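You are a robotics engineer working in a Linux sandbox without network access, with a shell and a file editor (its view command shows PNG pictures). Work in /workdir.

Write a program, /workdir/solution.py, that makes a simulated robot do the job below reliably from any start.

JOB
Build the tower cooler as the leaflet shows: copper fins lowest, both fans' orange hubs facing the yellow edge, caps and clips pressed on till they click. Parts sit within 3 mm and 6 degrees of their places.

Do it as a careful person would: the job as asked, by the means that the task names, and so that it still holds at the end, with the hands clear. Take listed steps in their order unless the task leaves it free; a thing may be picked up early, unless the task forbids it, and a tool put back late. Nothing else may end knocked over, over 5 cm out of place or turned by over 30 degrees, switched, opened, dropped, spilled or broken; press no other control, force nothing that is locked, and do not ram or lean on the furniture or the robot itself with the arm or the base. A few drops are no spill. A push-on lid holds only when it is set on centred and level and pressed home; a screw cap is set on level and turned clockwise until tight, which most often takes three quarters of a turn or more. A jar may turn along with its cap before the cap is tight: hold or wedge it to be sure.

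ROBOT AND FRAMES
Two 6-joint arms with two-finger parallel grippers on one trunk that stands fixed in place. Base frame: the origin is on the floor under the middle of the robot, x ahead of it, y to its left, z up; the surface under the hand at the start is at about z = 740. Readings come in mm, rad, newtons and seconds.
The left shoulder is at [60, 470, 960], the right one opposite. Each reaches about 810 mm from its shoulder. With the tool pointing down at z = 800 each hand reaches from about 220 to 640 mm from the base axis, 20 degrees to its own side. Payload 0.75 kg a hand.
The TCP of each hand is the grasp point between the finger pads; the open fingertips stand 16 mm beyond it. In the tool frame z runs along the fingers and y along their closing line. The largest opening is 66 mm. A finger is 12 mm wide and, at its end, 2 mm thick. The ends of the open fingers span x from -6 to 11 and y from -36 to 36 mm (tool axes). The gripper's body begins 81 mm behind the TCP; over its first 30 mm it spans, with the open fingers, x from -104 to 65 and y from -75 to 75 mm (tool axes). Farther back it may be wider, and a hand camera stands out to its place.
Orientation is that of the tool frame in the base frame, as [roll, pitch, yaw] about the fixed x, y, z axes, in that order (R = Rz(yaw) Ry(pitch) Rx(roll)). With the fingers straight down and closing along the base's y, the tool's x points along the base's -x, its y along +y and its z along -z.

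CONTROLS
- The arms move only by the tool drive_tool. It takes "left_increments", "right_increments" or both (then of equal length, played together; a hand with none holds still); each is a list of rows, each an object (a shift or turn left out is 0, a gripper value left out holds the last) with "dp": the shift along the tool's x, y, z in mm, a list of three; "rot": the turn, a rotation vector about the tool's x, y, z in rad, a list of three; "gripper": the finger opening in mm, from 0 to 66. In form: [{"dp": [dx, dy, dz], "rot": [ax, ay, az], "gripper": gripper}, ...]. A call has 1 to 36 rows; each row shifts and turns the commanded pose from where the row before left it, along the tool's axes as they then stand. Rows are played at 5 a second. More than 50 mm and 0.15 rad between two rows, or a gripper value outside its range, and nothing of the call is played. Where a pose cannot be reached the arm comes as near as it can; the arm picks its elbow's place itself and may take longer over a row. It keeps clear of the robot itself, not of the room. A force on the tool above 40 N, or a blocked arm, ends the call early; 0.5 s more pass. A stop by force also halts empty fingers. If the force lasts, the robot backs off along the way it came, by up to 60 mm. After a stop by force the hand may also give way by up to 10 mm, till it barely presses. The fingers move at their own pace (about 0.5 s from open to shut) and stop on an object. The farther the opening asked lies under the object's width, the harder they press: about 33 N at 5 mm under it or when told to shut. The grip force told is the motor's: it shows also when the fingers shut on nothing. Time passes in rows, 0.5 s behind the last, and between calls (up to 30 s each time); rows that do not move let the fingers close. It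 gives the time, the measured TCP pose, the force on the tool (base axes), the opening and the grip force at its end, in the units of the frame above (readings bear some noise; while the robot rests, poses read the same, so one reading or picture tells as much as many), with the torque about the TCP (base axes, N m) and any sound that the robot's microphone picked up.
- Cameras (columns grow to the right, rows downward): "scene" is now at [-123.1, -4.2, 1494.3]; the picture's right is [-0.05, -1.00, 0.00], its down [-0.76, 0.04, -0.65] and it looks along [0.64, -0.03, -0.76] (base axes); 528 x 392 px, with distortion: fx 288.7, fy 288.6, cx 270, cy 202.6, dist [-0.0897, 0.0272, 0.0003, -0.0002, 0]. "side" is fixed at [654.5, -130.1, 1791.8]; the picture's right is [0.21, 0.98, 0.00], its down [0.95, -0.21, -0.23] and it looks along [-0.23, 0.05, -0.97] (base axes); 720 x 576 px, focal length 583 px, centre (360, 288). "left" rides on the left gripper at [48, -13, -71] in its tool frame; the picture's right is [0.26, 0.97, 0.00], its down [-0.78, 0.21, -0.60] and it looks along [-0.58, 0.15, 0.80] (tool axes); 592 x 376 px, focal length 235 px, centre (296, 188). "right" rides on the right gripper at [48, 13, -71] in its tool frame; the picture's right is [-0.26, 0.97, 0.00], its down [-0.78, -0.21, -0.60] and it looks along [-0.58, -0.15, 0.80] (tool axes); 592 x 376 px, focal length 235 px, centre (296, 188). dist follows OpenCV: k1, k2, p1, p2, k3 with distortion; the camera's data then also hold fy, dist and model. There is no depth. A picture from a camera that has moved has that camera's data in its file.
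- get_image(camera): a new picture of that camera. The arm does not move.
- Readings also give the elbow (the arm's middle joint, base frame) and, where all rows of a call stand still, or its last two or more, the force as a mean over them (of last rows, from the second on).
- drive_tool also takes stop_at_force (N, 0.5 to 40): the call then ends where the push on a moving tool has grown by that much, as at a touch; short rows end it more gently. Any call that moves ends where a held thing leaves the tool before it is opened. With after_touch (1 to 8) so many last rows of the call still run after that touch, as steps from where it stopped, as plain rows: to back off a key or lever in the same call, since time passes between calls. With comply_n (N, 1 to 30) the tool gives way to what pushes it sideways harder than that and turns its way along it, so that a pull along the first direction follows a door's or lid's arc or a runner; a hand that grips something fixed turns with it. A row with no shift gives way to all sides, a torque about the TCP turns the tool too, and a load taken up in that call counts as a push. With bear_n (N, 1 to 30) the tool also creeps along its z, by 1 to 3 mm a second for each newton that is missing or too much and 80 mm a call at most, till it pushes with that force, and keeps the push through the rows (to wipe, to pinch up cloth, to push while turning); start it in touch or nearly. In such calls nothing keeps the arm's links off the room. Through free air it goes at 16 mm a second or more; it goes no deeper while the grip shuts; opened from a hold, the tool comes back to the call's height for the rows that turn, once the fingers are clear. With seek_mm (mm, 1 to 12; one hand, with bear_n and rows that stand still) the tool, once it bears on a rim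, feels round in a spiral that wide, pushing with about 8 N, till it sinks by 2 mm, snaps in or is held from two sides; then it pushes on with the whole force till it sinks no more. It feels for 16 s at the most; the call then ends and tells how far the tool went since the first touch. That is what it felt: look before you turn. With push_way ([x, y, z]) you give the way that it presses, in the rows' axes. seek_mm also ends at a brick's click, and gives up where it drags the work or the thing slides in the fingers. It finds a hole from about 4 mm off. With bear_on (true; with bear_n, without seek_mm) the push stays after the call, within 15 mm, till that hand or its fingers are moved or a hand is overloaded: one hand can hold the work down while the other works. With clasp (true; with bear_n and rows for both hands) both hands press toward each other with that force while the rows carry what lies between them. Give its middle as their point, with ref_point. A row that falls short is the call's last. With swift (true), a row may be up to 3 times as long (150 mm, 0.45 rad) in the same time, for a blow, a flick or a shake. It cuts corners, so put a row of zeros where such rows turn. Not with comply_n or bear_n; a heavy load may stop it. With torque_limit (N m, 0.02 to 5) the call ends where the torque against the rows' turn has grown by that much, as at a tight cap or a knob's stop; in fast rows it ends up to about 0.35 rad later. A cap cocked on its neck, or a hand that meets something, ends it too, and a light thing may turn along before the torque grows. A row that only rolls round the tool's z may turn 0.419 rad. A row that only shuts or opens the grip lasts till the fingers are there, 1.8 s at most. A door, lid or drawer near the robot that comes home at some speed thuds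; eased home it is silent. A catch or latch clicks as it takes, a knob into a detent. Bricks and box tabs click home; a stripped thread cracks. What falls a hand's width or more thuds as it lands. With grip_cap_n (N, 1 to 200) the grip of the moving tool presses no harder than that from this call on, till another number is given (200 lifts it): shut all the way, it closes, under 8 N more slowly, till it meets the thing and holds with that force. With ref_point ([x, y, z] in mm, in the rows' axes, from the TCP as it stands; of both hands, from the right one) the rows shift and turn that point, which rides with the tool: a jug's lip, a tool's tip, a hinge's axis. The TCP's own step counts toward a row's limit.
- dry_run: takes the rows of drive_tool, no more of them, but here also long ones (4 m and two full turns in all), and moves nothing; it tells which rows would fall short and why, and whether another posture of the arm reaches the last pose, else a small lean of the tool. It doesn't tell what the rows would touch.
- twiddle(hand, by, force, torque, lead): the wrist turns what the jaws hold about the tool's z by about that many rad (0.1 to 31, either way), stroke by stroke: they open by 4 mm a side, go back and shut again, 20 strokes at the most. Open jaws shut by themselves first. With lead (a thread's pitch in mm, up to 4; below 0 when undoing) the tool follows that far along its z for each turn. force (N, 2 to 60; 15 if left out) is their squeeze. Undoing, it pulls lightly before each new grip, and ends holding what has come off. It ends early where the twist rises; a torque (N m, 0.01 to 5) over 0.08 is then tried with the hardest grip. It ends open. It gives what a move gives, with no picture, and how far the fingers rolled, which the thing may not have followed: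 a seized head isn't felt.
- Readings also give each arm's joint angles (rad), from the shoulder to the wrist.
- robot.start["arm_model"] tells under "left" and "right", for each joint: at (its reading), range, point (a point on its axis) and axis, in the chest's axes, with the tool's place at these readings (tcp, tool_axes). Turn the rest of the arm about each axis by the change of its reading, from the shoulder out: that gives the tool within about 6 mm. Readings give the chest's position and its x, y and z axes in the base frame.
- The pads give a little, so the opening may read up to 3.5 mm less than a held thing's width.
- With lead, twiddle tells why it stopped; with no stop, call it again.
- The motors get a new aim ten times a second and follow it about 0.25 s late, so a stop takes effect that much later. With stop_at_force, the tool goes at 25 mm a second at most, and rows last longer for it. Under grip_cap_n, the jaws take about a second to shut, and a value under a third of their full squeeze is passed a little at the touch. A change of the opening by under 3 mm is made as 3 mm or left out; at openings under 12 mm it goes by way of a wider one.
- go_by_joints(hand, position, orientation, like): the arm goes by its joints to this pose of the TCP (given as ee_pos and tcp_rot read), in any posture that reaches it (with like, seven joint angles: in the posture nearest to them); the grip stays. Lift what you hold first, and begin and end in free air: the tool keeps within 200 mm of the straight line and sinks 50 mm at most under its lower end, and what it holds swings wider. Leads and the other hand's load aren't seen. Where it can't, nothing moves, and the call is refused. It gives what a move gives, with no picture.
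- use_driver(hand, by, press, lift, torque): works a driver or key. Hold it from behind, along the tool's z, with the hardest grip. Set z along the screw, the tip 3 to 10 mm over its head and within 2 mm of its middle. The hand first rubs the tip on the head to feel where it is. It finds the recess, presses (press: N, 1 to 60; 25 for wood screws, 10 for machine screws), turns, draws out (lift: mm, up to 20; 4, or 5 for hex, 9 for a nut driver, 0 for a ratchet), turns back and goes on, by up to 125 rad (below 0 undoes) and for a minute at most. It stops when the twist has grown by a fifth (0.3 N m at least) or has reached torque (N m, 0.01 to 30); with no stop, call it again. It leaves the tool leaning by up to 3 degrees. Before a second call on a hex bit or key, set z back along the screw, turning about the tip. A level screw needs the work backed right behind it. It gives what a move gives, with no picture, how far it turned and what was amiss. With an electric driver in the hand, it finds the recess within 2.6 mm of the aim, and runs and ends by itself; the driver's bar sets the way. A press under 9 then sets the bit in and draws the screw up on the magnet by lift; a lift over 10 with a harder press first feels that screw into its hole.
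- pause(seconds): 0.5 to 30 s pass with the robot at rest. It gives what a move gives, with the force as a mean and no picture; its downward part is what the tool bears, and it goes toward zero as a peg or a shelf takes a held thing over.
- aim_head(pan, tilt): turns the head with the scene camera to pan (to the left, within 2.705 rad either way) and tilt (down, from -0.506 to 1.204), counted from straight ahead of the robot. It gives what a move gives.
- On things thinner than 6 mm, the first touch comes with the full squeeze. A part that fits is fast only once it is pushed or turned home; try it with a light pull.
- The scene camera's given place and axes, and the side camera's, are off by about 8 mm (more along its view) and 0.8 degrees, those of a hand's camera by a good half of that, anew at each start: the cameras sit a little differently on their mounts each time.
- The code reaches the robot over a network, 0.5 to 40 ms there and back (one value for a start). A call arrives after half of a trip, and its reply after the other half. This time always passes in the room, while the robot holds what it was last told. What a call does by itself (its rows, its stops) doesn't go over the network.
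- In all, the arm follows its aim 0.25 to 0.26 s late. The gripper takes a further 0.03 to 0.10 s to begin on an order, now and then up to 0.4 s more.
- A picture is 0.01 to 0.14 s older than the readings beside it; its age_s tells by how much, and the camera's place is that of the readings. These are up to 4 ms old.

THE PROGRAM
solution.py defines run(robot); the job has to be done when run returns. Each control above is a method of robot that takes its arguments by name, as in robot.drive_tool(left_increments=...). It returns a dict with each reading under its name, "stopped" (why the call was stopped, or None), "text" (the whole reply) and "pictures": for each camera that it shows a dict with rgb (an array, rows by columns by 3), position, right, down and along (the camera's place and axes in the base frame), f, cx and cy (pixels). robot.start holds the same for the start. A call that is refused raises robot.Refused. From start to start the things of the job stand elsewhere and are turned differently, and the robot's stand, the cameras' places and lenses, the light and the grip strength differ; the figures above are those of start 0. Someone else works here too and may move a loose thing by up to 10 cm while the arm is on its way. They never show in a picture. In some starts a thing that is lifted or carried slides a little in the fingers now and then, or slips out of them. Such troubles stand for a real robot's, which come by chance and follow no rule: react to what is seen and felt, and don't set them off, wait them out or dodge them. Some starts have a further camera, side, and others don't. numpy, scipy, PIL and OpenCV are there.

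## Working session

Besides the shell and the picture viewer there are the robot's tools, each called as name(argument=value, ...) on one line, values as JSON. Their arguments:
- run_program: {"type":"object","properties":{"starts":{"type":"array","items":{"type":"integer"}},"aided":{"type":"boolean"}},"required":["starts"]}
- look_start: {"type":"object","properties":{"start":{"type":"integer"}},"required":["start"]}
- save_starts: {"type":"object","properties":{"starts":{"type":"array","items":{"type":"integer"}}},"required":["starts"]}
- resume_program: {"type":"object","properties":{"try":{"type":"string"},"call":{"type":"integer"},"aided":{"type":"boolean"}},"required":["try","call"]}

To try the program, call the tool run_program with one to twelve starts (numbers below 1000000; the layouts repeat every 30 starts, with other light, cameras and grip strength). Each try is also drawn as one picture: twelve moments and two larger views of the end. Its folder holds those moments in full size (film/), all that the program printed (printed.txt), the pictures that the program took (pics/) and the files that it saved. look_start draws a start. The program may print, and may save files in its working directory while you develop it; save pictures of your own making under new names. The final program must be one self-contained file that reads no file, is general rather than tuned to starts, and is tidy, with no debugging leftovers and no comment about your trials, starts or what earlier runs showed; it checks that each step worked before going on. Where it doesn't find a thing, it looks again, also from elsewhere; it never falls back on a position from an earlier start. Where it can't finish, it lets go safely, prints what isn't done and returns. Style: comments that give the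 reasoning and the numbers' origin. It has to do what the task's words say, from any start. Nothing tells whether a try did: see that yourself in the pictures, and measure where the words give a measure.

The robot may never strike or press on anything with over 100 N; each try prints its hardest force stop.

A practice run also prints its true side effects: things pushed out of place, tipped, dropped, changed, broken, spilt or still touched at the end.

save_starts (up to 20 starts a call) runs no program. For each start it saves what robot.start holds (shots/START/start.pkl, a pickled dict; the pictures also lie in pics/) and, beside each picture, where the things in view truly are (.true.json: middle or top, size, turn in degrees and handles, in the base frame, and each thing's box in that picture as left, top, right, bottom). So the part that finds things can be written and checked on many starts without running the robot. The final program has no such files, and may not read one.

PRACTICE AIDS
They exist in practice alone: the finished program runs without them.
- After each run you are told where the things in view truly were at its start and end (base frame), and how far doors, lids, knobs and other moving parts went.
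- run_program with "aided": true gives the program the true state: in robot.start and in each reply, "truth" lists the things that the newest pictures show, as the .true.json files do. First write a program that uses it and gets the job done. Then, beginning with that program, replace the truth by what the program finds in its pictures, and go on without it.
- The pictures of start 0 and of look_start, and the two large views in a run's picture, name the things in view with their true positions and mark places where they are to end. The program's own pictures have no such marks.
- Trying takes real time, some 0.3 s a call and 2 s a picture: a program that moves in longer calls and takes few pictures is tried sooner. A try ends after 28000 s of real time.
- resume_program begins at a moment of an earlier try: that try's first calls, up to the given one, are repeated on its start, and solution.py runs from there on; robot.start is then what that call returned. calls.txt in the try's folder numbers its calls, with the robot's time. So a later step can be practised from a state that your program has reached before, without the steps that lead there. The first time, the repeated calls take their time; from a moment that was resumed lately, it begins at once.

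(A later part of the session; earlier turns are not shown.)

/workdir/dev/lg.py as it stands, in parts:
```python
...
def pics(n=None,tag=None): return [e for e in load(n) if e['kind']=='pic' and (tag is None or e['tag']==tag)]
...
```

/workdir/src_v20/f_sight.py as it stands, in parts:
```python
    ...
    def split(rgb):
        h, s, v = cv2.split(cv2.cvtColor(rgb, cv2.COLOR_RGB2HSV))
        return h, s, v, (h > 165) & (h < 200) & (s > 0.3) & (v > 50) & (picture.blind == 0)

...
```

View /workdir/v/pics.png

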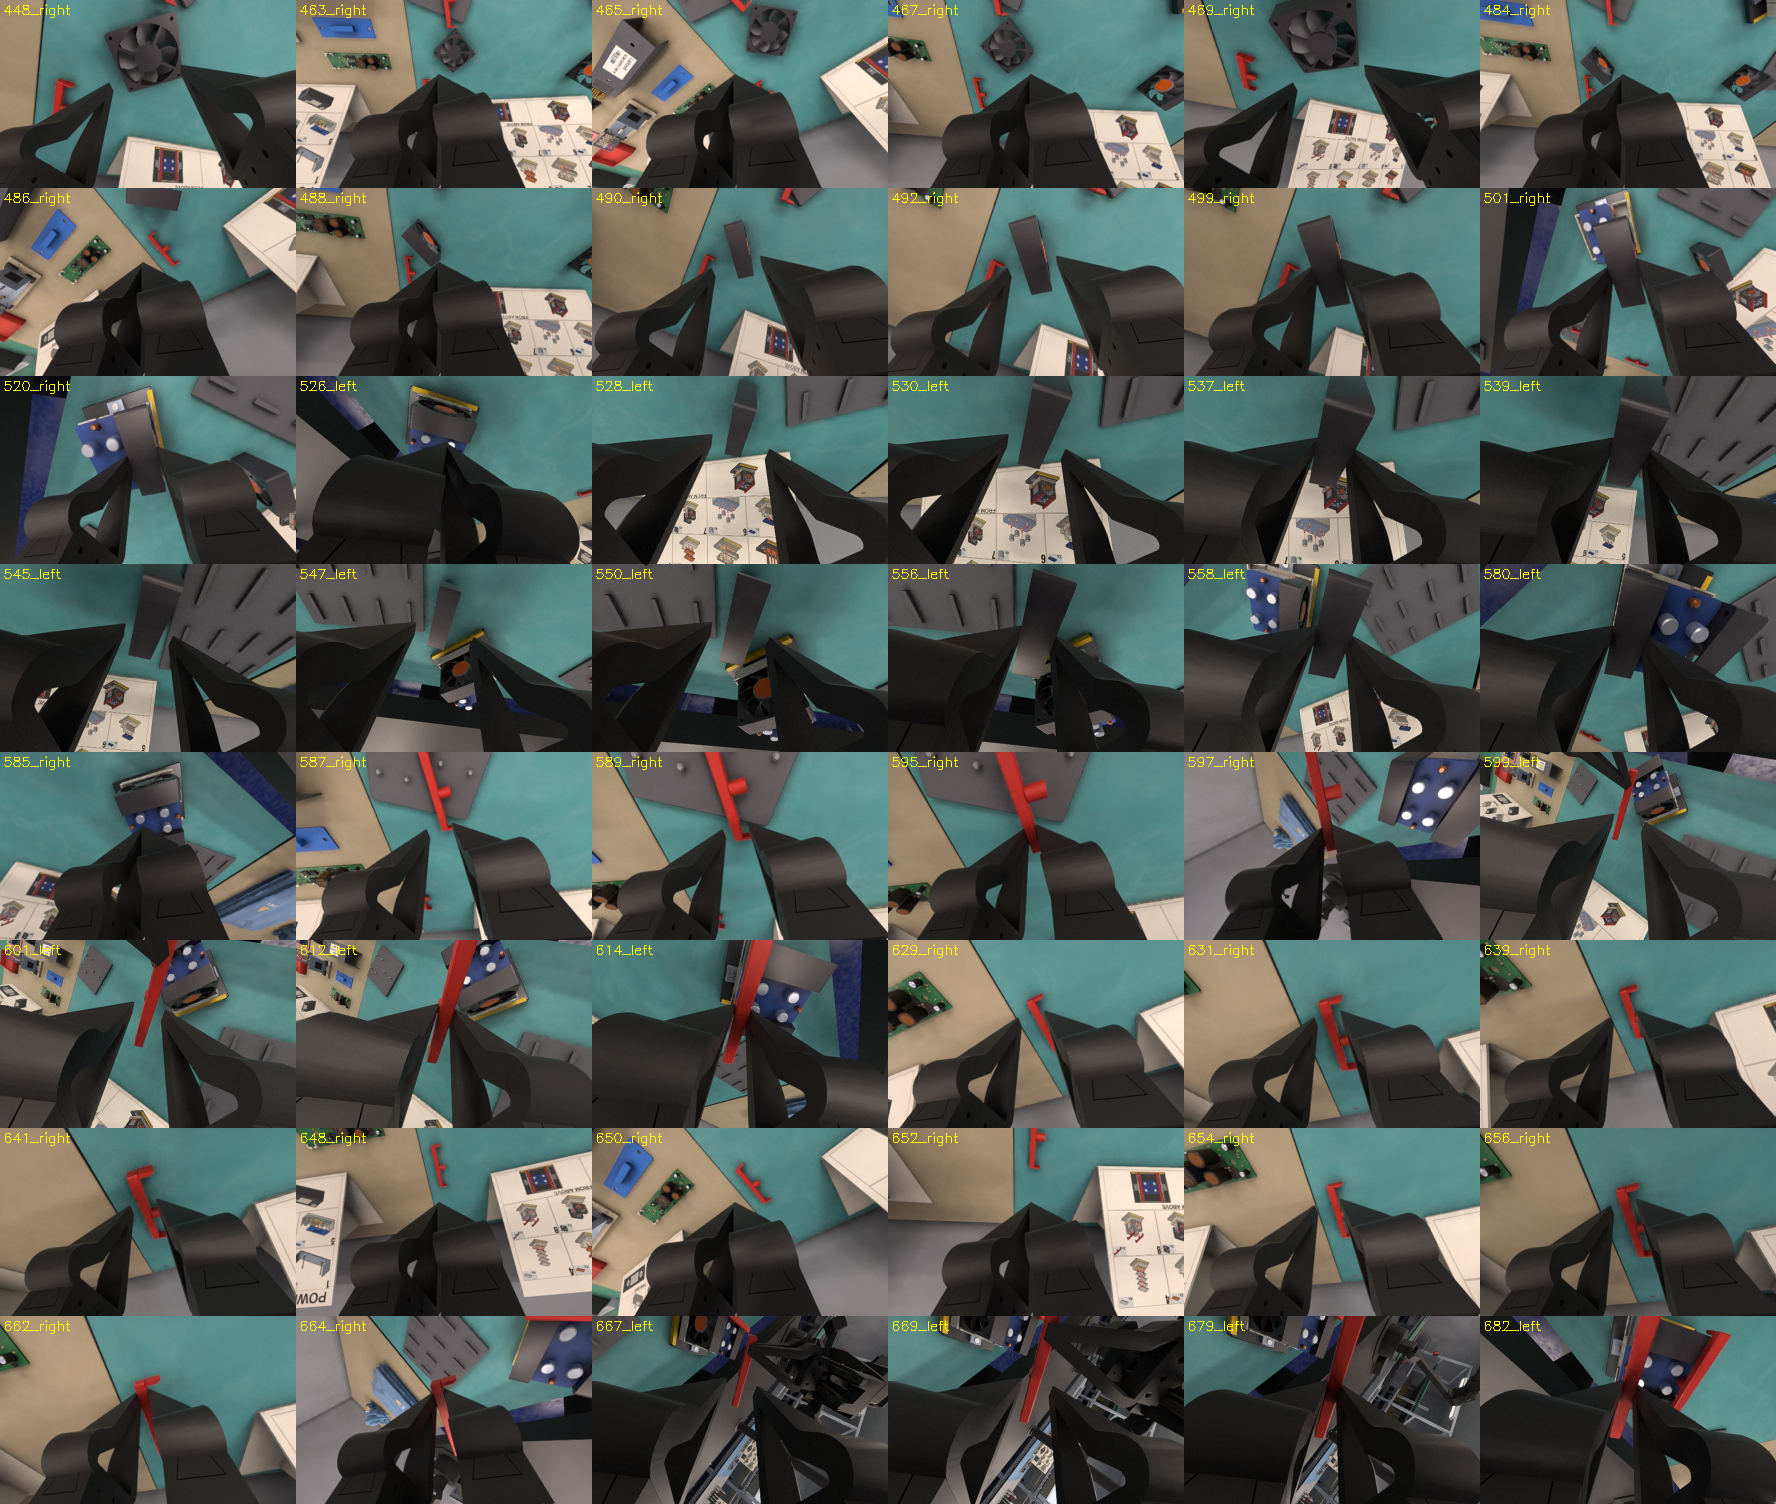

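View /workdir/sheet_101.png

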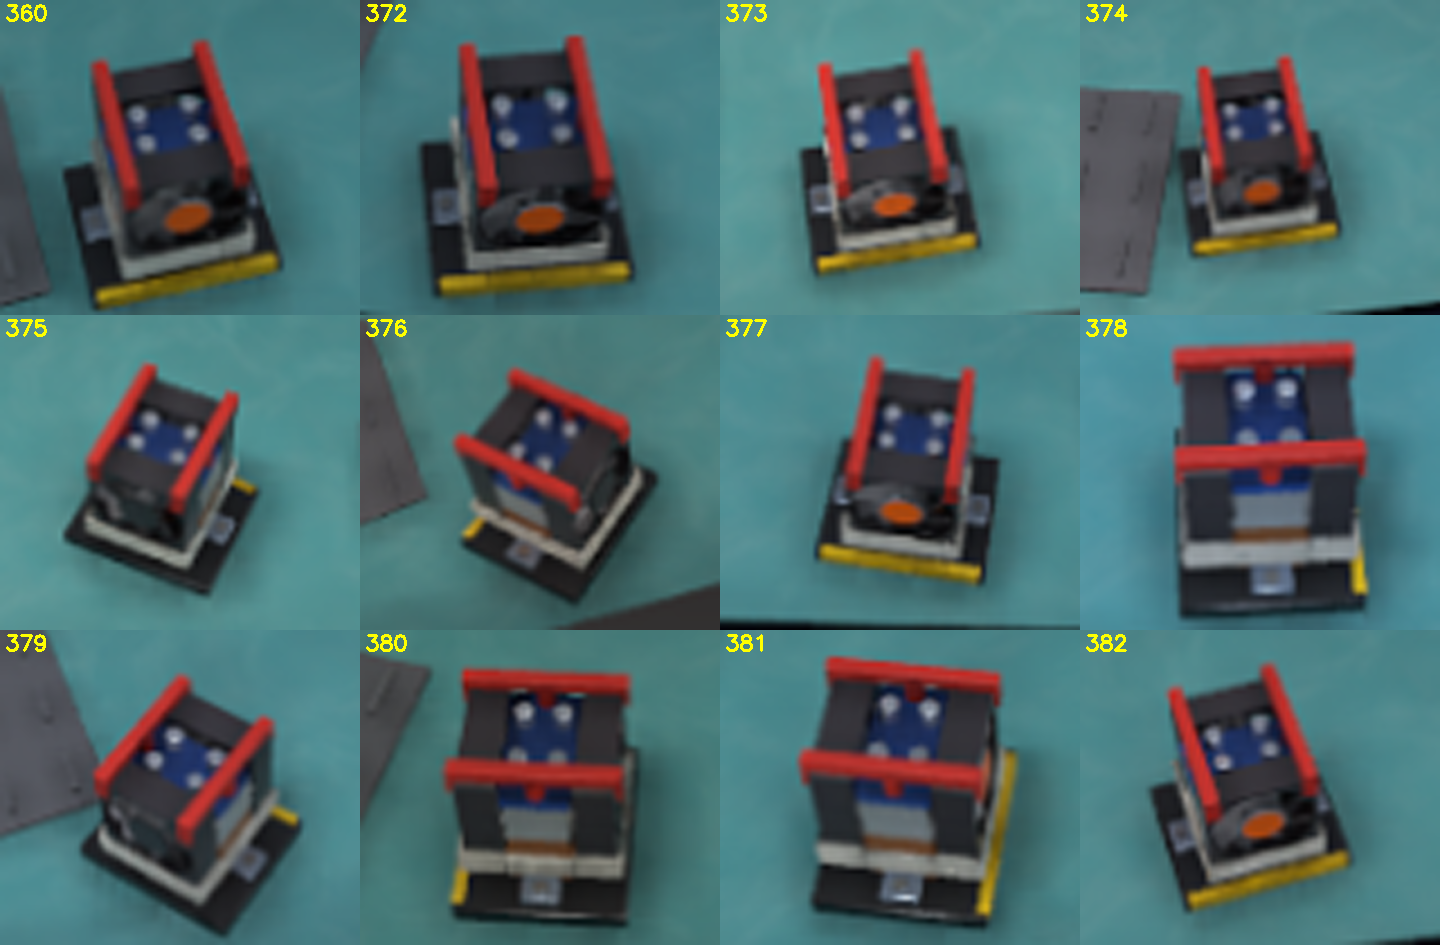

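run_program(starts=[383,384,385,386,387,388,389,390,391,392,393,394])

```text
start 383: the program ran to its end; ended at 1397 s after 922 calls; force stops 0; side effects: none; picture: runs/102_start383/film.png
truly, at the start (base frame, mm): cooler core middle [560.0, -25.0, 796.0], turned -1.0 degrees; fan cradle middle [481.0, -173.0, 751.0], turned -17.0 degrees; copper fin pack middle [428.0, 157.0, 759.0], turned -91.0 degrees; copper fin pack middle [504.0, 264.0, 759.0], turned -91.0 degrees; aluminium fin pack middle [354.0, 266.0, 759.0], turned -91.0 degrees; aluminium fin pack middle [503.0, 156.0, 759.0], turned -91.0 degrees; aluminium fin pack middle [353.0, 158.0, 759.0], turned -91.0 degrees; aluminium fin pack middle [429.0, 265.0, 759.0], turned -91.0 degrees; top cover middle [274.0, -138.0, 744.0], turned 54.0 degrees; cooler fan middle [275.0, -287.0, 780.0], turned -116.0 degrees; cooler fan middle [638.0, -430.0, 780.0], turned 133.0 degrees; pipe cap middle [286.0, -421.0, 746.0], turned 154.0 degrees; pipe cap middle [561.0, -271.0, 746.0], turned -43.0 degrees; pipe cap middle [684.0, -337.0, 746.0], turned 0.0 degrees; pipe cap middle [517.0, -404.0, 746.0], turned 32.0 degrees; fan clip middle [393.0, -24.0, 746.0], turned 80.0 degrees
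truly, at the end (base frame, mm): cooler core middle [339.0, -3.0, 796.0], turned -7.0 degrees; fan cradle middle [340.0, -3.0, 779.0], turned -7.0 degrees; copper fin pack middle [340.0, -3.0, 788.0], turned -7.0 degrees; copper fin pack middle [339.0, -3.0, 797.0], turned -7.0 degrees; aluminium fin pack middle [339.0, -3.0, 822.0], turned -7.0 degrees; aluminium fin pack middle [339.0, -3.0, 814.0], turned -7.0 degrees; aluminium fin pack middle [340.0, -3.0, 805.0], turned -7.0 degrees; aluminium fin pack middle [339.0, -3.0, 830.0], turned -7.0 degrees; top cover middle [339.0, -3.0, 839.0], turned -7.0 degrees; cooler fan middle [335.0, -38.0, 817.0], turned -7.0 degrees; cooler fan middle [344.0, 32.0, 817.0], turned -7.0 degrees; pipe cap middle [321.0, -13.0, 850.0], turned -157.0 degrees; pipe cap middle [355.0, -17.0, 850.0], turned -12.0 degrees; pipe cap middle [358.0, 7.0, 850.0], turned 33.0 degrees; pipe cap middle [324.0, 11.0, 850.0], turned 82.0 degrees; fan clip middle [305.0, 1.0, 856.0], turned 173.0 degrees
Once more, as the core is not where it was.
Once more, as the fingers met something beside the core.
Once more, as the clip sits oddly in the fingers.
The cooler is built.

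start 384: the program ran to its end; ended at 1062 s after 759 calls; force stops 0; side effects: none; picture: runs/102_start384/film.png
truly, at the start (base frame, mm): cooler core middle [452.0, 4.0, 796.0], turned -93.0 degrees; fan cradle middle [412.0, -133.0, 751.0], turned -87.0 degrees; copper fin pack middle [388.0, 203.0, 759.0], turned -76.0 degrees; copper fin pack middle [434.0, 326.0, 759.0], turned -76.0 degrees; aluminium fin pack middle [288.0, 290.0, 759.0], turned -76.0 degrees; aluminium fin pack middle [460.0, 222.0, 759.0], turned -76.0 degrees; aluminium fin pack middle [315.0, 185.0, 759.0], turned -76.0 degrees; aluminium fin pack middle [361.0, 308.0, 759.0], turned -76.0 degrees; top cover middle [557.0, -32.0, 744.0], turned -93.0 degrees; cooler fan middle [305.0, 17.0, 780.0], turned -139.0 degrees; cooler fan middle [531.0, -145.0, 780.0], turned -23.0 degrees; pipe cap middle [368.0, -224.0, 754.0], turned -165.0 degrees; pipe cap middle [332.0, -58.0, 746.0], turned -164.0 degrees; pipe cap middle [602.0, -310.0, 746.0], turned -112.0 degrees; pipe cap middle [604.0, -95.0, 746.0], turned 13.0 degrees; fan clip middle [537.0, -253.0, 746.0], turned -159.0 degrees
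truly, at the end (base frame, mm): cooler core middle [341.0, 1.0, 796.0], turned -94.0 degrees; fan cradle middle [341.0, 1.0, 779.0], turned -93.0 degrees; copper fin pack middle [341.0, 1.0, 788.0], turned -94.0 degrees; copper fin pack middle [341.0, 1.0, 797.0], turned -94.0 degrees; aluminium fin pack middle [341.0, 1.0, 814.0], turned -94.0 degrees; aluminium fin pack middle [341.0, 1.0, 822.0], turned -94.0 degrees; aluminium fin pack middle [341.0, 1.0, 805.0], turned -93.0 degrees; aluminium fin pack middle [341.0, 1.0, 830.0], turned -94.0 degrees; top cover middle [341.0, 1.0, 839.0], turned -94.0 degrees; cooler fan middle [306.0, 3.0, 817.0], turned -94.0 degrees; cooler fan middle [376.0, -1.0, 817.0], turned -94.0 degrees; pipe cap middle [328.0, -15.0, 850.0], turned -155.0 degrees; pipe cap middle [354.0, 17.0, 850.0], turned 172.0 degrees; pipe cap middle [330.0, 19.0, 850.0], turned -71.0 degrees; pipe cap middle [352.0, -17.0, 850.0], turned 39.0 degrees; fan clip middle [343.0, 35.0, 856.0], turned 87.0 degrees
Once more, as the right arm stopped in row 6 (right hand): the held thing left the tool.
Once more, as the left arm stopped in row 6 (left hand): the held thing left the tool.
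Once more, as the cover is not where it was.
The cooler is built.

start 385: the program ran to its end; ended at 5083 s after 2800 calls; force stops 4, the hardest at 47 N; side effects: none; picture: runs/102_start385/film.png
truly, at the start (base frame, mm): cooler core middle [572.0, 127.0, 796.0], turned -36.0 degrees; fan cradle middle [356.0, -35.0, 751.0], turned 172.0 degrees; copper fin pack middle [451.0, 306.0, 759.0], turned -107.0 degrees; copper fin pack middle [554.0, 388.0, 759.0], turned -107.0 degrees; aluminium fin pack middle [411.0, 431.0, 759.0], turned -107.0 degrees; aluminium fin pack middle [523.0, 284.0, 759.0], turned -107.0 degrees; aluminium fin pack middle [380.0, 328.0, 759.0], turned -107.0 degrees; aluminium fin pack middle [482.0, 409.0, 759.0], turned -107.0 degrees; top cover middle [492.0, -40.0, 744.0], turned -121.0 degrees; cooler fan middle [450.0, 74.0, 780.0], turned -76.0 degrees; cooler fan middle [713.0, -169.0, 780.0], turned 16.0 degrees; pipe cap middle [409.0, -167.0, 754.0], turned 73.0 degrees; pipe cap middle [324.0, 171.0, 746.0], turned -95.0 degrees; pipe cap middle [276.0, -164.0, 746.0], turned 133.0 degrees; pipe cap middle [348.0, 72.0, 746.0], turned -177.0 degrees; fan clip middle [425.0, -288.0, 746.0], turned 82.0 degrees
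truly, at the end (base frame, mm): cooler core middle [357.0, -33.0, 796.0], turned -38.0 degrees; fan cradle middle [357.0, -33.0, 779.0], turned -38.0 degrees; copper fin pack middle [357.0, -33.0, 797.0], turned -38.0 degrees; copper fin pack middle [357.0, -33.0, 788.0], turned 142.0 degrees; aluminium fin pack middle [357.0, -33.0, 805.0], turned 142.0 degrees; aluminium fin pack middle [357.0, -33.0, 830.0], turned -38.0 degrees; aluminium fin pack middle [357.0, -33.0, 822.0], turned -38.0 degrees; aluminium fin pack middle [357.0, -33.0, 814.0], turned 142.0 degrees; top cover middle [357.0, -33.0, 839.0], turned -38.0 degrees; cooler fan middle [380.0, 239.0, 757.0], turned -8.0 degrees; cooler fan middle [713.0, -169.0, 780.0], turned 16.0 degrees; pipe cap middle [336.0, -32.0, 850.0], turned 96.0 degrees; pipe cap middle [378.0, -34.0, 850.0], turned 36.0 degrees; pipe cap middle [363.0, -53.0, 850.0], turned 123.0 degrees; pipe cap middle [351.0, -13.0, 850.0], turned -130.0 degrees; fan clip middle [425.0, -288.0, 746.0], turned 82.0 degrees
opped in row 5 (left hand): the force on the tool passed its limit at 42 N (the readings are from after the stop).
Once more, as the left arm stopped in row 4 (left hand): the force on the tool passed its limit at 47 N (the readings are from after the stop).
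Once more, as the left arm stopped in row 5 (left hand): the force on the tool passed its limit at 44 N (the readings are from after the stop).
Once more, as the cap had to be pushed free.
Once more, as the left arm stopped in row 5 (left hand): the force on the tool passed its limit at 40 N (the readings are from after the stop).
Once more, as the fingers missed the cap.
Once more, as the cap lies otherwise than it seemed.
Once more, as the cap had to be pushed free.
Once more, as the left arm cannot reach a pose.
Once more, as the left arm cannot reach a pose.
Once more, as the left arm cannot reach a pose.
Once more, as the cap had to be pushed free.
Once more, as the cap is not where it was.
Once more, as the cap lies otherwise than it seemed.
Once more, as the fingers slid off the fan.
Once more, as the fingers slid off the fan.
Once more, as the fingers slid off the fan.
Once more, as the fingers slid off the fan.
Once more, as the fingers slid off the fan.
Once more, as the fingers slid off the fan.
Once more, as the fingers slid off the fan.
Once more, as the fingers slid off the fan.
Once more, as the fingers slid off the fan.
Once more, as the fingers slid off the fan.
Once more, as the fingers slid off the fan.
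Once more, as the fingers slid off the fan.
Once more, as the fingers slid off the fan.
Once more, as the fingers slid off the fan.
Once more, as the fingers slid off the fan.
Once more, as the fingers slid off the fan.
Once more, as the fingers slid off the fan.
Once more, as the left arm fell short.
Once more, as the left arm cannot reach a pose.
Once more, as the left arm cannot reach a pose.
Once more, as the left arm cannot reach a pose.
Once more, as the left arm cannot reach a pose.
Once more, as the left arm cannot reach a pose.
Once more, as the left arm cannot reach a pose.
Once more, as the left arm cannot reach a pose.
Once more, as the left arm cannot reach a pose.
Once more, as the left arm cannot reach a pose.
Once more, as the left arm cannot reach a pose.
Once more, as the left arm cannot reach a pose.
Once more, as the left arm cannot reach a pose.
Stopped, as the fan could not be put on.
Stopped, as the hands cannot be drawn clear.
Not put on: fan, fan, clip, clip.

start 386: the program ran to its end; ended at 1089 s after 754 calls; force stops 0; side effects: none; picture: runs/102_start386/film.png
truly, at the start (base frame, mm): cooler core middle [462.0, -34.0, 796.0], turned -93.0 degrees; fan cradle middle [610.0, -23.0, 751.0], turned -3.0 degrees; copper fin pack middle [445.0, 144.0, 759.0], turned -80.0 degrees; copper fin pack middle [500.0, 263.0, 759.0], turned -80.0 degrees; aluminium fin pack middle [352.0, 237.0, 759.0], turned -80.0 degrees; aluminium fin pack middle [519.0, 157.0, 759.0], turned -80.0 degrees; aluminium fin pack middle [371.0, 131.0, 759.0], turned -80.0 degrees; aluminium fin pack middle [426.0, 250.0, 759.0], turned -80.0 degrees; top cover middle [568.0, -398.0, 744.0], turned 132.0 degrees; cooler fan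 middle [370.0, -172.0, 780.0], turned -12.0 degrees; cooler fan middle [692.0, -295.0, 780.0], turned -123.0 degrees; pipe cap middle [582.0, -180.0, 746.0], turned 66.0 degrees; pipe cap middle [488.0, -190.0, 746.0], turned 174.0 degrees; pipe cap middle [346.0, -426.0, 746.0], turned -6.0 degrees; pipe cap middle [620.0, -178.0, 746.0], turned -5.0 degrees; fan clip middle [288.0, -5.0, 746.0], turned 178.0 degrees
truly, at the end (base frame, mm): cooler core middle [312.0, 1.0, 796.0], turned -67.0 degrees; fan cradle middle [312.0, 0.0, 779.0], turned 113.0 degrees; copper fin pack middle [312.0, 1.0, 788.0], turned -66.0 degrees; copper fin pack middle [312.0, 1.0, 797.0], turned -66.0 degrees; aluminium fin pack middle [312.0, 1.0, 814.0], turned -66.0 degrees; aluminium fin pack middle [312.0, 1.0, 822.0], turned -66.0 degrees; aluminium fin pack middle [312.0, 1.0, 805.0], turned -66.0 degrees; aluminium fin pack middle [312.0, 1.0, 830.0], turned -66.0 degrees; top cover middle [311.0, 1.0, 839.0], turned -66.0 degrees; cooler fan middle [279.0, -14.0, 817.0], turned -67.0 degrees; cooler fan middle [344.0, 14.0, 817.0], turned -66.0 degrees; pipe cap middle [316.0, 21.0, 850.0], turned 88.0 degrees; pipe cap middle [294.0, 12.0, 850.0], turned -148.0 degrees; pipe cap middle [308.0, -19.0, 850.0], turned 42.0 degrees; pipe cap middle [330.0, -10.0, 850.0], turned 17.0 degrees; fan clip middle [299.0, 32.0, 856.0], turned -67.0 degrees
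The cooler is built.

start 387: the program ran to its end; ended at 1321 s after 893 calls; force stops 0; side effects: none; picture: runs/102_start387/film.png
truly, at the start (base frame, mm): cooler core middle [546.0, 22.0, 796.0], turned -179.0 degrees; fan cradle middle [453.0, -144.0, 751.0], turned -92.0 degrees; copper fin pack middle [393.0, 164.0, 759.0], turned -97.0 degrees; copper fin pack middle [481.0, 261.0, 759.0], turned -97.0 degrees; aluminium fin pack middle [332.0, 281.0, 759.0], turned -97.0 degrees; aluminium fin pack middle [467.0, 154.0, 759.0], turned -97.0 degrees; aluminium fin pack middle [318.0, 174.0, 759.0], turned -97.0 degrees; aluminium fin pack middle [407.0, 271.0, 759.0], turned -97.0 degrees; top cover middle [389.0, -5.0, 744.0], turned -129.0 degrees; cooler fan middle [578.0, -168.0, 780.0], turned -45.0 degrees; cooler fan middle [587.0, -362.0, 780.0], turned -31.0 degrees; pipe cap middle [290.0, -203.0, 746.0], turned -142.0 degrees; pipe cap middle [375.0, -332.0, 746.0], turned -95.0 degrees; pipe cap middle [651.0, -217.0, 746.0], turned 131.0 degrees; pipe cap middle [598.0, -280.0, 746.0], turned -111.0 degrees; fan clip middle [429.0, -278.0, 754.0], turned 87.0 degrees
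truly, at the end (base frame, mm): cooler core middle [353.0, -4.0, 796.0], turned -140.0 degrees; fan cradle middle [352.0, -5.0, 779.0], turned 40.0 degrees; copper fin pack middle [353.0, -5.0, 788.0], turned -140.0 degrees; copper fin pack middle [353.0, -5.0, 797.0], turned -140.0 degrees; aluminium fin pack middle [353.0, -4.0, 822.0], turned -140.0 degrees; aluminium fin pack middle [353.0, -5.0, 814.0], turned -140.0 degrees; aluminium fin pack middle [353.0, -4.0, 805.0], turned -140.0 degrees; aluminium fin pack middle [353.0, -5.0, 830.0], turned -140.0 degrees; top cover middle [352.0, -5.0, 839.0], turned -140.0 degrees; cooler fan middle [375.0, -32.0, 817.0], turned -140.0 degrees; cooler fan middle [329.0, 22.0, 817.0], turned -140.0 degrees; pipe cap middle [358.0, 16.0, 850.0], turned -135.0 degrees; pipe cap middle [347.0, -24.0, 850.0], turned 176.0 degrees; pipe cap middle [373.0, -3.0, 850.0], turned 136.0 degrees; pipe cap middle [332.0, -6.0, 850.0], turned -72.0 degrees; fan clip middle [326.0, -26.0, 856.0], turned -140.0 degrees
Once more, as the cradle is not where it was.
Once more, as the cap lies otherwise than it seemed.
Once more, as the cap is not where it was.
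The cooler is built.

start 388: the program ran to its end; ended at 1158 s after 778 calls; force stops 0; side effects: none; picture: runs/102_start388/film.png
truly, at the start (base frame, mm): cooler core middle [504.0, 58.0, 796.0], turned 71.0 degrees; fan cradle middle [324.0, -60.0, 751.0], turned 131.0 degrees; copper fin pack middle [428.0, 259.0, 759.0], turned -112.0 degrees; copper fin pack middle [538.0, 332.0, 759.0], turned -112.0 degrees; aluminium fin pack middle [398.0, 387.0, 759.0], turned -112.0 degrees; aluminium fin pack middle [497.0, 231.0, 759.0], turned -112.0 degrees; aluminium fin pack middle [358.0, 287.0, 759.0], turned -112.0 degrees; aluminium fin pack middle [468.0, 360.0, 759.0], turned -112.0 degrees; top cover middle [539.0, -97.0, 744.0], turned -104.0 degrees; cooler fan middle [531.0, -237.0, 780.0], turned 44.0 degrees; cooler fan middle [439.0, -99.0, 780.0], turned 114.0 degrees; pipe cap middle [391.0, -330.0, 746.0], turned -159.0 degrees; pipe cap middle [378.0, -265.0, 754.0], turned 44.0 degrees; pipe cap middle [546.0, -97.0, 754.0], turned 17.0 degrees; pipe cap middle [275.0, -170.0, 746.0], turned -145.0 degrees; fan clip middle [679.0, -202.0, 746.0], turned 128.0 degrees
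truly, at the end (base frame, mm): cooler core middle [331.0, 7.0, 796.0], turned 73.0 degrees; fan cradle middle [331.0, 7.0, 779.0], turned 73.0 degrees; copper fin pack middle [331.0, 7.0, 788.0], turned -107.0 degrees; copper fin pack middle [331.0, 7.0, 797.0], turned 73.0 degrees; aluminium fin pack middle [331.0, 6.0, 822.0], turned 73.0 degrees; aluminium fin pack middle [332.0, 6.0, 814.0], turned -107.0 degrees; aluminium fin pack middle [331.0, 7.0, 805.0], turned -107.0 degrees; aluminium fin pack middle [331.0, 7.0, 830.0], turned 73.0 degrees; top cover middle [332.0, 7.0, 839.0], turned -107.0 degrees; cooler fan middle [365.0, -3.0, 817.0], turned 73.0 degrees; cooler fan middle [298.0, 17.0, 817.0], turned 73.0 degrees; pipe cap middle [325.0, 26.0, 850.0], turned 116.0 degrees; pipe cap middle [338.0, -13.0, 850.0], turned 75.0 degrees; pipe cap middle [348.0, 19.0, 850.0], turned 42.0 degrees; pipe cap middle [315.0, -6.0, 850.0], turned -148.0 degrees; fan clip middle [341.0, 39.0, 856.0], turned 74.0 degrees
Once more, as the core is not where it was.
Once more, as the cap lies otherwise than it seemed.
Once more, as the left arm fell short.
The cooler is built.

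start 389: the program ran to its end; ended at 1106 s after 767 calls; force stops 0; side effects: none; picture: runs/102_start389/film.png
truly, at the start (base frame, mm): cooler core middle [416.0, -22.0, 796.0], turned -104.0 degrees; fan cradle middle [428.0, -186.0, 751.0], turned -180.0 degrees; copper fin pack middle [410.0, 150.0, 759.0], turned -83.0 degrees; copper fin pack middle [472.0, 266.0, 759.0], turned -83.0 degrees; aluminium fin pack middle [323.0, 248.0, 759.0], turned -83.0 degrees; aluminium fin pack middle [485.0, 159.0, 759.0], turned -83.0 degrees; aluminium fin pack middle [336.0, 141.0, 759.0], turned -83.0 degrees; aluminium fin pack middle [397.0, 257.0, 759.0], turned -83.0 degrees; top cover middle [560.0, -26.0, 744.0], turned 7.0 degrees; cooler fan middle [523.0, -271.0, 780.0], turned 73.0 degrees; cooler fan middle [527.0, -378.0, 780.0], turned 75.0 degrees; pipe cap middle [444.0, -435.0, 746.0], turned 101.0 degrees; pipe cap middle [535.0, -9.0, 754.0], turned 178.0 degrees; pipe cap middle [533.0, -171.0, 746.0], turned 172.0 degrees; pipe cap middle [545.0, -36.0, 754.0], turned -113.0 degrees; fan clip middle [281.0, -353.0, 746.0], turned -28.0 degrees
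truly, at the end (base frame, mm): cooler core middle [334.0, 0.0, 796.0], turned -104.0 degrees; fan cradle middle [334.0, 0.0, 779.0], turned -103.0 degrees; copper fin pack middle [335.0, 0.0, 788.0], turned -104.0 degrees; copper fin pack middle [335.0, 0.0, 797.0], turned -104.0 degrees; aluminium fin pack middle [334.0, 0.0, 814.0], turned -104.0 degrees; aluminium fin pack middle [334.0, 0.0, 822.0], turned -104.0 degrees; aluminium fin pack middle [334.0, 0.0, 805.0], turned -104.0 degrees; aluminium fin pack middle [335.0, 0.0, 830.0], turned -104.0 degrees; top cover middle [334.0, 0.0, 839.0], turned 76.0 degrees; cooler fan middle [368.0, -8.0, 817.0], turned -103.0 degrees; cooler fan middle [301.0, 8.0, 817.0], turned 76.0 degrees; pipe cap middle [350.0, 13.0, 850.0], turned 162.0 degrees; pipe cap middle [327.0, 19.0, 850.0], turned -146.0 degrees; pipe cap middle [319.0, -14.0, 850.0], turned -156.0 degrees; pipe cap middle [342.0, -20.0, 850.0], turned -97.0 degrees; fan clip middle [343.0, 33.0, 856.0], turned -104.0 degrees
Once more, as the core is not where it was.
Once more, as the left arm stopped in row 7 (left hand): the held thing left the tool.
Once more, as the right arm stopped in row 34 (right hand): the held thing left the tool.
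The cooler is built.

start 390: the program ran to its end; ended at 839 s after 603 calls; force stops 0; side effects: none; picture: runs/102_start390/film.png
truly, at the start (base frame, mm): cooler core middle [403.0, -77.0, 796.0], turned -84.0 degrees; fan cradle middle [518.0, -254.0, 751.0], turned -66.0 degrees; copper fin pack middle [432.0, 110.0, 759.0], turned -79.0 degrees; copper fin pack middle [485.0, 231.0, 759.0], turned -79.0 degrees; aluminium fin pack middle [338.0, 202.0, 759.0], turned -79.0 degrees; aluminium fin pack middle [506.0, 125.0, 759.0], turned -79.0 degrees; aluminium fin pack middle [359.0, 96.0, 759.0], turned -79.0 degrees; aluminium fin pack middle [411.0, 216.0, 759.0], turned -79.0 degrees; top cover middle [566.0, -87.0, 744.0], turned 158.0 degrees; cooler fan middle [311.0, -354.0, 780.0], turned -81.0 degrees; cooler fan middle [697.0, -383.0, 780.0], turned -149.0 degrees; pipe cap middle [460.0, -477.0, 754.0], turned -30.0 degrees; pipe cap middle [699.0, -233.0, 746.0], turned 47.0 degrees; pipe cap middle [387.0, -494.0, 746.0], turned -125.0 degrees; pipe cap middle [360.0, -434.0, 746.0], turned -169.0 degrees; fan clip middle [461.0, -392.0, 754.0], turned 172.0 degrees
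truly, at the end (base frame, mm): cooler core middle [374.0, -32.0, 796.0], turned -80.0 degrees; fan cradle middle [375.0, -31.0, 779.0], turned 100.0 degrees; copper fin pack middle [374.0, -31.0, 788.0], turned -80.0 degrees; copper fin pack middle [374.0, -31.0, 797.0], turned -80.0 degrees; aluminium fin pack middle [374.0, -32.0, 822.0], turned -80.0 degrees; aluminium fin pack middle [374.0, -31.0, 814.0], turned -80.0 degrees; aluminium fin pack middle [374.0, -32.0, 805.0], turned -80.0 degrees; aluminium fin pack middle [374.0, -32.0, 830.0], turned -80.0 degrees; top cover middle [374.0, -31.0, 839.0], turned -80.0 degrees; cooler fan middle [340.0, -38.0, 817.0], turned -80.0 degrees; cooler fan middle [409.0, -25.0, 817.0], turned -80.0 degrees; pipe cap middle [359.0, -17.0, 850.0], turned 27.0 degrees; pipe cap middle [383.0, -13.0, 850.0], turned 29.0 degrees; pipe cap middle [389.0, -47.0, 850.0], turned -109.0 degrees; fan clip middle [309.0, -147.0, 746.0], turned 60.0 degrees; fan clip middle [368.0, 2.0, 856.0], turned -80.0 degrees
Once more, as the cap lies otherwise than it seemed.
Once more, as the cap is not where it was.
Once more, as the left arm cannot reach a pose.
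Once more, as the left arm fell short.
Once more, as the left arm cannot reach a pose.
Once more, as the left arm fell short.
Once more, as the left arm fell short.
Once more, as the left arm cannot reach a pose.
Once more, as the left arm cannot reach a pose.
Once more, as the left arm cannot reach a pose.
Once more, as the left arm cannot reach a pose.
Once more, as the left arm cannot reach a pose.
Once more, as the left arm cannot reach a pose.
Once more, as the left arm cannot reach a pose.
Once more, as the left arm cannot reach a pose.
Once more, as the left arm cannot reach a pose.
Once more, as the left arm cannot reach a pose.
Once more, as the left arm cannot reach a pose.
Once more, as the left arm cannot reach a pose.
Once more, as the left arm cannot reach a pose.
Once more, as the left arm cannot reach a pose.
Once more, as the left arm cannot reach a pose.
Once more, as the left arm cannot reach a pose.
Once more, as the left arm cannot reach a pose.
Once more, as the left arm cannot reach a pose.
Once more, as the left arm cannot reach a pose.
Once more, as the left arm cannot reach a pose.
Once more, as the left arm cannot reach a pose.
Once more, as the left arm cannot reach a pose.
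Once more, as the left arm cannot reach a pose.
Once more, as the left arm cannot reach a pose.
Once more, as the left arm cannot reach a pose.
Stopped, as the clip could not be put on.
Not put on: clip.

start 391: the program ran to its end; ended at 1084 s after 751 calls; force stops 0; side effects: none; picture: runs/102_start391/film.png
truly, at the start (base frame, mm): cooler core middle [597.0, -41.0, 796.0], turned 175.0 degrees; fan cradle middle [335.0, -31.0, 751.0], turned 8.0 degrees; copper fin pack middle [442.0, 138.0, 759.0], turned -76.0 degrees; copper fin pack middle [489.0, 261.0, 759.0], turned -76.0 degrees; aluminium fin pack middle [343.0, 225.0, 759.0], turned -76.0 degrees; aluminium fin pack middle [515.0, 156.0, 759.0], turned -76.0 degrees; aluminium fin pack middle [369.0, 120.0, 759.0], turned -76.0 degrees; aluminium fin pack middle [416.0, 243.0, 759.0], turned -76.0 degrees; top cover middle [463.0, 16.0, 744.0], turned 15.0 degrees; cooler fan middle [469.0, -147.0, 780.0], turned -164.0 degrees; cooler fan middle [338.0, -441.0, 780.0], turned -17.0 degrees; pipe cap middle [590.0, -175.0, 746.0], turned -111.0 degrees; pipe cap middle [558.0, -264.0, 746.0], turned 145.0 degrees; pipe cap middle [497.0, -221.0, 746.0], turned -50.0 degrees; pipe cap middle [660.0, -212.0, 746.0], turned 79.0 degrees; fan clip middle [313.0, -286.0, 754.0], turned 38.0 degrees
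truly, at the end (base frame, mm): cooler core middle [358.0, -10.0, 796.0], turned -159.0 degrees; fan cradle middle [359.0, -11.0, 779.0], turned 21.0 degrees; copper fin pack middle [359.0, -10.0, 788.0], turned 20.0 degrees; copper fin pack middle [359.0, -10.0, 797.0], turned 20.0 degrees; aluminium fin pack middle [358.0, -10.0, 814.0], turned 20.0 degrees; aluminium fin pack middle [358.0, -10.0, 822.0], turned 20.0 degrees; aluminium fin pack middle [358.0, -10.0, 805.0], turned 20.0 degrees; aluminium fin pack middle [358.0, -10.0, 830.0], turned 20.0 degrees; top cover middle [358.0, -10.0, 839.0], turned 20.0 degrees; cooler fan middle [346.0, 22.0, 817.0], turned -159.0 degrees; cooler fan middle [370.0, -43.0, 817.0], turned -160.0 degrees; pipe cap middle [338.0, -5.0, 850.0], turned -79.0 degrees; pipe cap middle [370.0, 7.0, 850.0], turned 175.0 degrees; pipe cap middle [379.0, -15.0, 850.0], turned -109.0 degrees; pipe cap middle [347.0, -27.0, 850.0], turned 129.0 degrees; fan clip middle [327.0, -22.0, 856.0], turned 20.0 degrees
The cooler is built.

start 392: the program ran to its end; ended at 1346 s after 936 calls; force stops 0; side effects: none; picture: runs/102_start392/film.png
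truly, at the start (base frame, mm): cooler core middle [501.0, 58.0, 796.0], turned 112.0 degrees; fan cradle middle [476.0, -90.0, 751.0], turned -92.0 degrees; copper fin pack middle [491.0, 247.0, 759.0], turned -83.0 degrees; copper fin pack middle [552.0, 363.0, 759.0], turned -83.0 degrees; aluminium fin pack middle [403.0, 345.0, 759.0], turned -83.0 degrees; aluminium fin pack middle [565.0, 256.0, 759.0], turned -83.0 degrees; aluminium fin pack middle [416.0, 238.0, 759.0], turned -83.0 degrees; aluminium fin pack middle [478.0, 354.0, 759.0], turned -83.0 degrees; top cover middle [671.0, -102.0, 744.0], turned 107.0 degrees; cooler fan middle [551.0, -282.0, 780.0], turned 92.0 degrees; cooler fan middle [327.0, -76.0, 780.0], turned 156.0 degrees; pipe cap middle [279.0, 77.0, 746.0], turned -112.0 degrees; pipe cap middle [335.0, -256.0, 746.0], turned 106.0 degrees; pipe cap middle [345.0, -206.0, 746.0], turned 73.0 degrees; pipe cap middle [614.0, -88.0, 746.0], turned 170.0 degrees; fan clip middle [681.0, -242.0, 746.0], turned -162.0 degrees
truly, at the end (base frame, mm): cooler core middle [355.0, -10.0, 796.0], turned 125.0 degrees; fan cradle middle [355.0, -10.0, 779.0], turned -55.0 degrees; copper fin pack middle [355.0, -11.0, 788.0], turned -55.0 degrees; copper fin pack middle [355.0, -11.0, 797.0], turned -55.0 degrees; aluminium fin pack middle [355.0, -11.0, 822.0], turned -55.0 degrees; aluminium fin pack middle [355.0, -11.0, 814.0], turned -55.0 degrees; aluminium fin pack middle [355.0, -11.0, 805.0], turned -55.0 degrees; aluminium fin pack middle [355.0, -11.0, 830.0], turned -55.0 degrees; top cover middle [355.0, -10.0, 839.0], turned 125.0 degrees; cooler fan middle [383.0, 10.0, 817.0], turned 125.0 degrees; cooler fan middle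 [326.0, -30.0, 817.0], turned 125.0 degrees; pipe cap middle [336.0, -3.0, 850.0], turned -69.0 degrees; pipe cap middle [355.0, 11.0, 850.0], turned 140.0 degrees; pipe cap middle [375.0, -17.0, 850.0], turned 76.0 degrees; pipe cap middle [355.0, -31.0, 850.0], turned -162.0 degrees; fan clip middle [336.0, 18.0, 856.0], turned -55.0 degrees
Once more, as the core is not where it was.
Once more, as the cover is not where it was.
Once more, as the cap cannot be lifted out of the way.
Once more, as the cap lies otherwise than it seemed.
Once more, as something lies where the cap was to go.
The cooler is built.

start 393: the program ran to its end; ended at 1347 s after 902 calls; force stops 0; side effects: none; picture: runs/102_start393/film.png
truly, at the start (base frame, mm): cooler core middle [586.0, 35.0, 796.0], turned 95.0 degrees; fan cradle middle [440.0, -36.0, 751.0], turned 67.0 degrees; copper fin pack middle [464.0, 210.0, 759.0], turned -81.0 degrees; copper fin pack middle [522.0, 328.0, 759.0], turned -81.0 degrees; aluminium fin pack middle [374.0, 305.0, 759.0], turned -81.0 degrees; aluminium fin pack middle [538.0, 221.0, 759.0], turned -81.0 degrees; aluminium fin pack middle [390.0, 198.0, 759.0], turned -81.0 degrees; aluminium fin pack middle [448.0, 316.0, 759.0], turned -81.0 degrees; top cover middle [577.0, -125.0, 744.0], turned -114.0 degrees; cooler fan middle [347.0, -157.0, 780.0], turned -87.0 degrees; cooler fan middle [570.0, -364.0, 780.0], turned -15.0 degrees; pipe cap middle [514.0, -148.0, 746.0], turned -174.0 degrees; pipe cap middle [640.0, -230.0, 746.0], turned 138.0 degrees; pipe cap middle [564.0, -120.0, 754.0], turned 49.0 degrees; pipe cap middle [643.0, -275.0, 746.0], turned 112.0 degrees; fan clip middle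 [559.0, -263.0, 746.0], turned -12.0 degrees
truly, at the end (base frame, mm): cooler core middle [366.0, -23.0, 796.0], turned 134.0 degrees; fan cradle middle [366.0, -23.0, 779.0], turned 134.0 degrees; copper fin pack middle [366.0, -23.0, 788.0], turned -46.0 degrees; copper fin pack middle [366.0, -23.0, 797.0], turned -47.0 degrees; aluminium fin pack middle [366.0, -23.0, 822.0], turned -46.0 degrees; aluminium fin pack middle [366.0, -23.0, 814.0], turned -46.0 degrees; aluminium fin pack middle [366.0, -23.0, 805.0], turned -46.0 degrees; aluminium fin pack middle [366.0, -23.0, 830.0], turned -46.0 degrees; top cover middle [366.0, -23.0, 839.0], turned -46.0 degrees; cooler fan middle [391.0, 2.0, 817.0], turned 134.0 degrees; cooler fan middle [340.0, -48.0, 817.0], turned 134.0 degrees; pipe cap middle [363.0, -2.0, 850.0], turned 52.0 degrees; pipe cap middle [345.0, -19.0, 850.0], turned 164.0 degrees; pipe cap middle [386.0, -27.0, 850.0], turned 76.0 degrees; pipe cap middle [369.0, -43.0, 850.0], turned 161.0 degrees; fan clip middle [389.0, -47.0, 856.0], turned 133.0 degrees
Once more, as the right arm stopped in row 8 (right hand): the held thing left the tool.
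Once more, as the left arm cannot reach a pose.
Once more, as the left arm fell short.
Once more, as the left arm fell short.
Once more, as the clip had to be pushed free.
The cooler is built.

start 394: the program ran to its end; ended at 1036 s after 714 calls; force stops 0; side effects: none; picture: runs/102_start394/film.png
truly, at the start (base frame, mm): cooler core middle [495.0, 22.0, 796.0], turned -87.0 degrees; fan cradle middle [338.0, -137.0, 751.0], turned -112.0 degrees; copper fin pack middle [390.0, 202.0, 759.0], turned -119.0 degrees; copper fin pack middle [507.0, 261.0, 759.0], turned -119.0 degrees; aluminium fin pack middle [376.0, 333.0, 759.0], turned -119.0 degrees; aluminium fin pack middle [456.0, 166.0, 759.0], turned -119.0 degrees; aluminium fin pack middle [324.0, 238.0, 759.0], turned -119.0 degrees; aluminium fin pack middle [442.0, 297.0, 759.0], turned -119.0 degrees; top cover middle [504.0, -113.0, 744.0], turned -67.0 degrees; cooler fan middle [649.0, -337.0, 780.0], turned -100.0 degrees; cooler fan middle [593.0, -251.0, 780.0], turned -174.0 degrees; pipe cap middle [652.0, -176.0, 746.0], turned 163.0 degrees; pipe cap middle [524.0, -331.0, 746.0], turned 13.0 degrees; pipe cap middle [589.0, -162.0, 746.0], turned -89.0 degrees; pipe cap middle [379.0, -7.0, 746.0], turned -31.0 degrees; fan clip middle [467.0, -199.0, 746.0], turned -93.0 degrees
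truly, at the end (base frame, mm): cooler core middle [336.0, 3.0, 796.0], turned -86.0 degrees; fan cradle middle [336.0, 4.0, 779.0], turned -87.0 degrees; copper fin pack middle [336.0, 3.0, 788.0], turned -87.0 degrees; copper fin pack middle [336.0, 3.0, 797.0], turned 94.0 degrees; aluminium fin pack middle [336.0, 3.0, 822.0], turned 93.0 degrees; aluminium fin pack middle [336.0, 3.0, 814.0], turned -87.0 degrees; aluminium fin pack middle [336.0, 3.0, 805.0], turned -86.0 degrees; aluminium fin pack middle [336.0, 3.0, 830.0], turned 94.0 degrees; top cover middle [336.0, 3.0, 839.0], turned -87.0 degrees; cooler fan middle [649.0, -337.0, 780.0], turned -100.0 degrees; cooler fan middle [593.0, -251.0, 780.0], turned -174.0 degrees; pipe cap middle [725.0, -119.0, 746.0], turned -175.0 degrees; pipe cap middle [323.0, 19.0, 850.0], turned 64.0 degrees; pipe cap middle [347.0, 21.0, 850.0], turned -53.0 degrees; pipe cap middle [325.0, -15.0, 850.0], turned -56.0 degrees; fan clip middle [467.0, -199.0, 746.0], turned -93.0 degrees
Once more, as the cap is not where it was.
Once more, as the cap seems to lie where it cannot be taken.
Once more, as the cap seems to lie where it cannot be taken.
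Stopped, as no cap can be found that lies fit for a grip.
Not put on: cap, fan, fan, clip, clip.
```

```bash
cd /workdir && cmp solution.py prod_v7.py && python - <<'EOF'
import glob,cv2,numpy as np
rows=[]
for st in (390,394,385):
    d='/workdir/runs/102_start%d/'%st
    fs=sorted(glob.glob(d+'pics/*.png'),key=lambda f:int(f.split('/')[-1].split('_')[0]))
    fs=[fs[-4],fs[-2],fs[-1],sorted(glob.glob(d+'film/*.png'))[-1]]
    ims=[]
    for f in fs:
        im=cv2.resize(cv2.imread(f),(444,282),interpolation=cv2.INTER_AREA); cv2.putText(im,'%d %s'%(st,f.split('/')[-1][:-4]),(3,14),0,0.5,(0,255,255),1); ims.append(im)
    rows.append(np.hstack(ims))
cv2.imwrite('/workdir/v/pics.png',np.vstack(rows))
EOF
tail -22 runs/102_start390/calls.txt | awk '{printf "%s %s %s | ", $1,$2,$4}'; echo; head -14 runs/102_start385/printed.txt | cut -c1-130
```

```text
582 802.9 drive_tool | 583 802.9 get_image | 584 804.7 drive_tool | 585 804.7 get_image | 586 805.7 drive_tool | 587 808.4 drive_tool | 588 810.0 drive_tool | 589 812.4 drive_tool | 590 812.4 get_image | 591 814.2 drive_tool | 592 814.2 get_image | 593 814.9 drive_tool | 594 815.6 drive_tool | 595 818.6 drive_tool | 596 820.6 drive_tool | 597 820.6 get_image | 598 822.4 drive_tool | 599 822.4 get_image | 600 823.2 drive_tool | 601 825.9 drive_tool | 602 827.5 drive_tool | 603 839.0 drive_tool | 
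Once more, as the left arm stopped in row 7 (left hand): the held thing left the tool.
Once more, as the core is not where it was.
Once more, as the left arm stopped in row 7 (left hand): the held thing left the tool.
Once more, as the left arm stopped in row 5 (left hand): the force on the tool passed its limit at 42 N (the readings are from aft
Once more, as the left arm stopped in row 4 (left hand): the force on the tool passed its limit at 47 N (the readings are from aft
Once more, as the left arm stopped in row 5 (left hand): the force on the tool passed its limit at 44 N (the readings are from aft
Once more, as the cap had to be pushed free.
Once more, as the left arm stopped in row 5 (left hand): the force on the tool passed its limit at 40 N (the readings are from aft
Once more, as the fingers missed the cap.
Once more, as the cap lies otherwise than it seemed.
Once more, as the cap had to be pushed free.
Once more, as the left arm cannot reach a pose.
Once more, as the left arm cannot reach a pose.
Once more, as the left arm cannot reach a pose.
```

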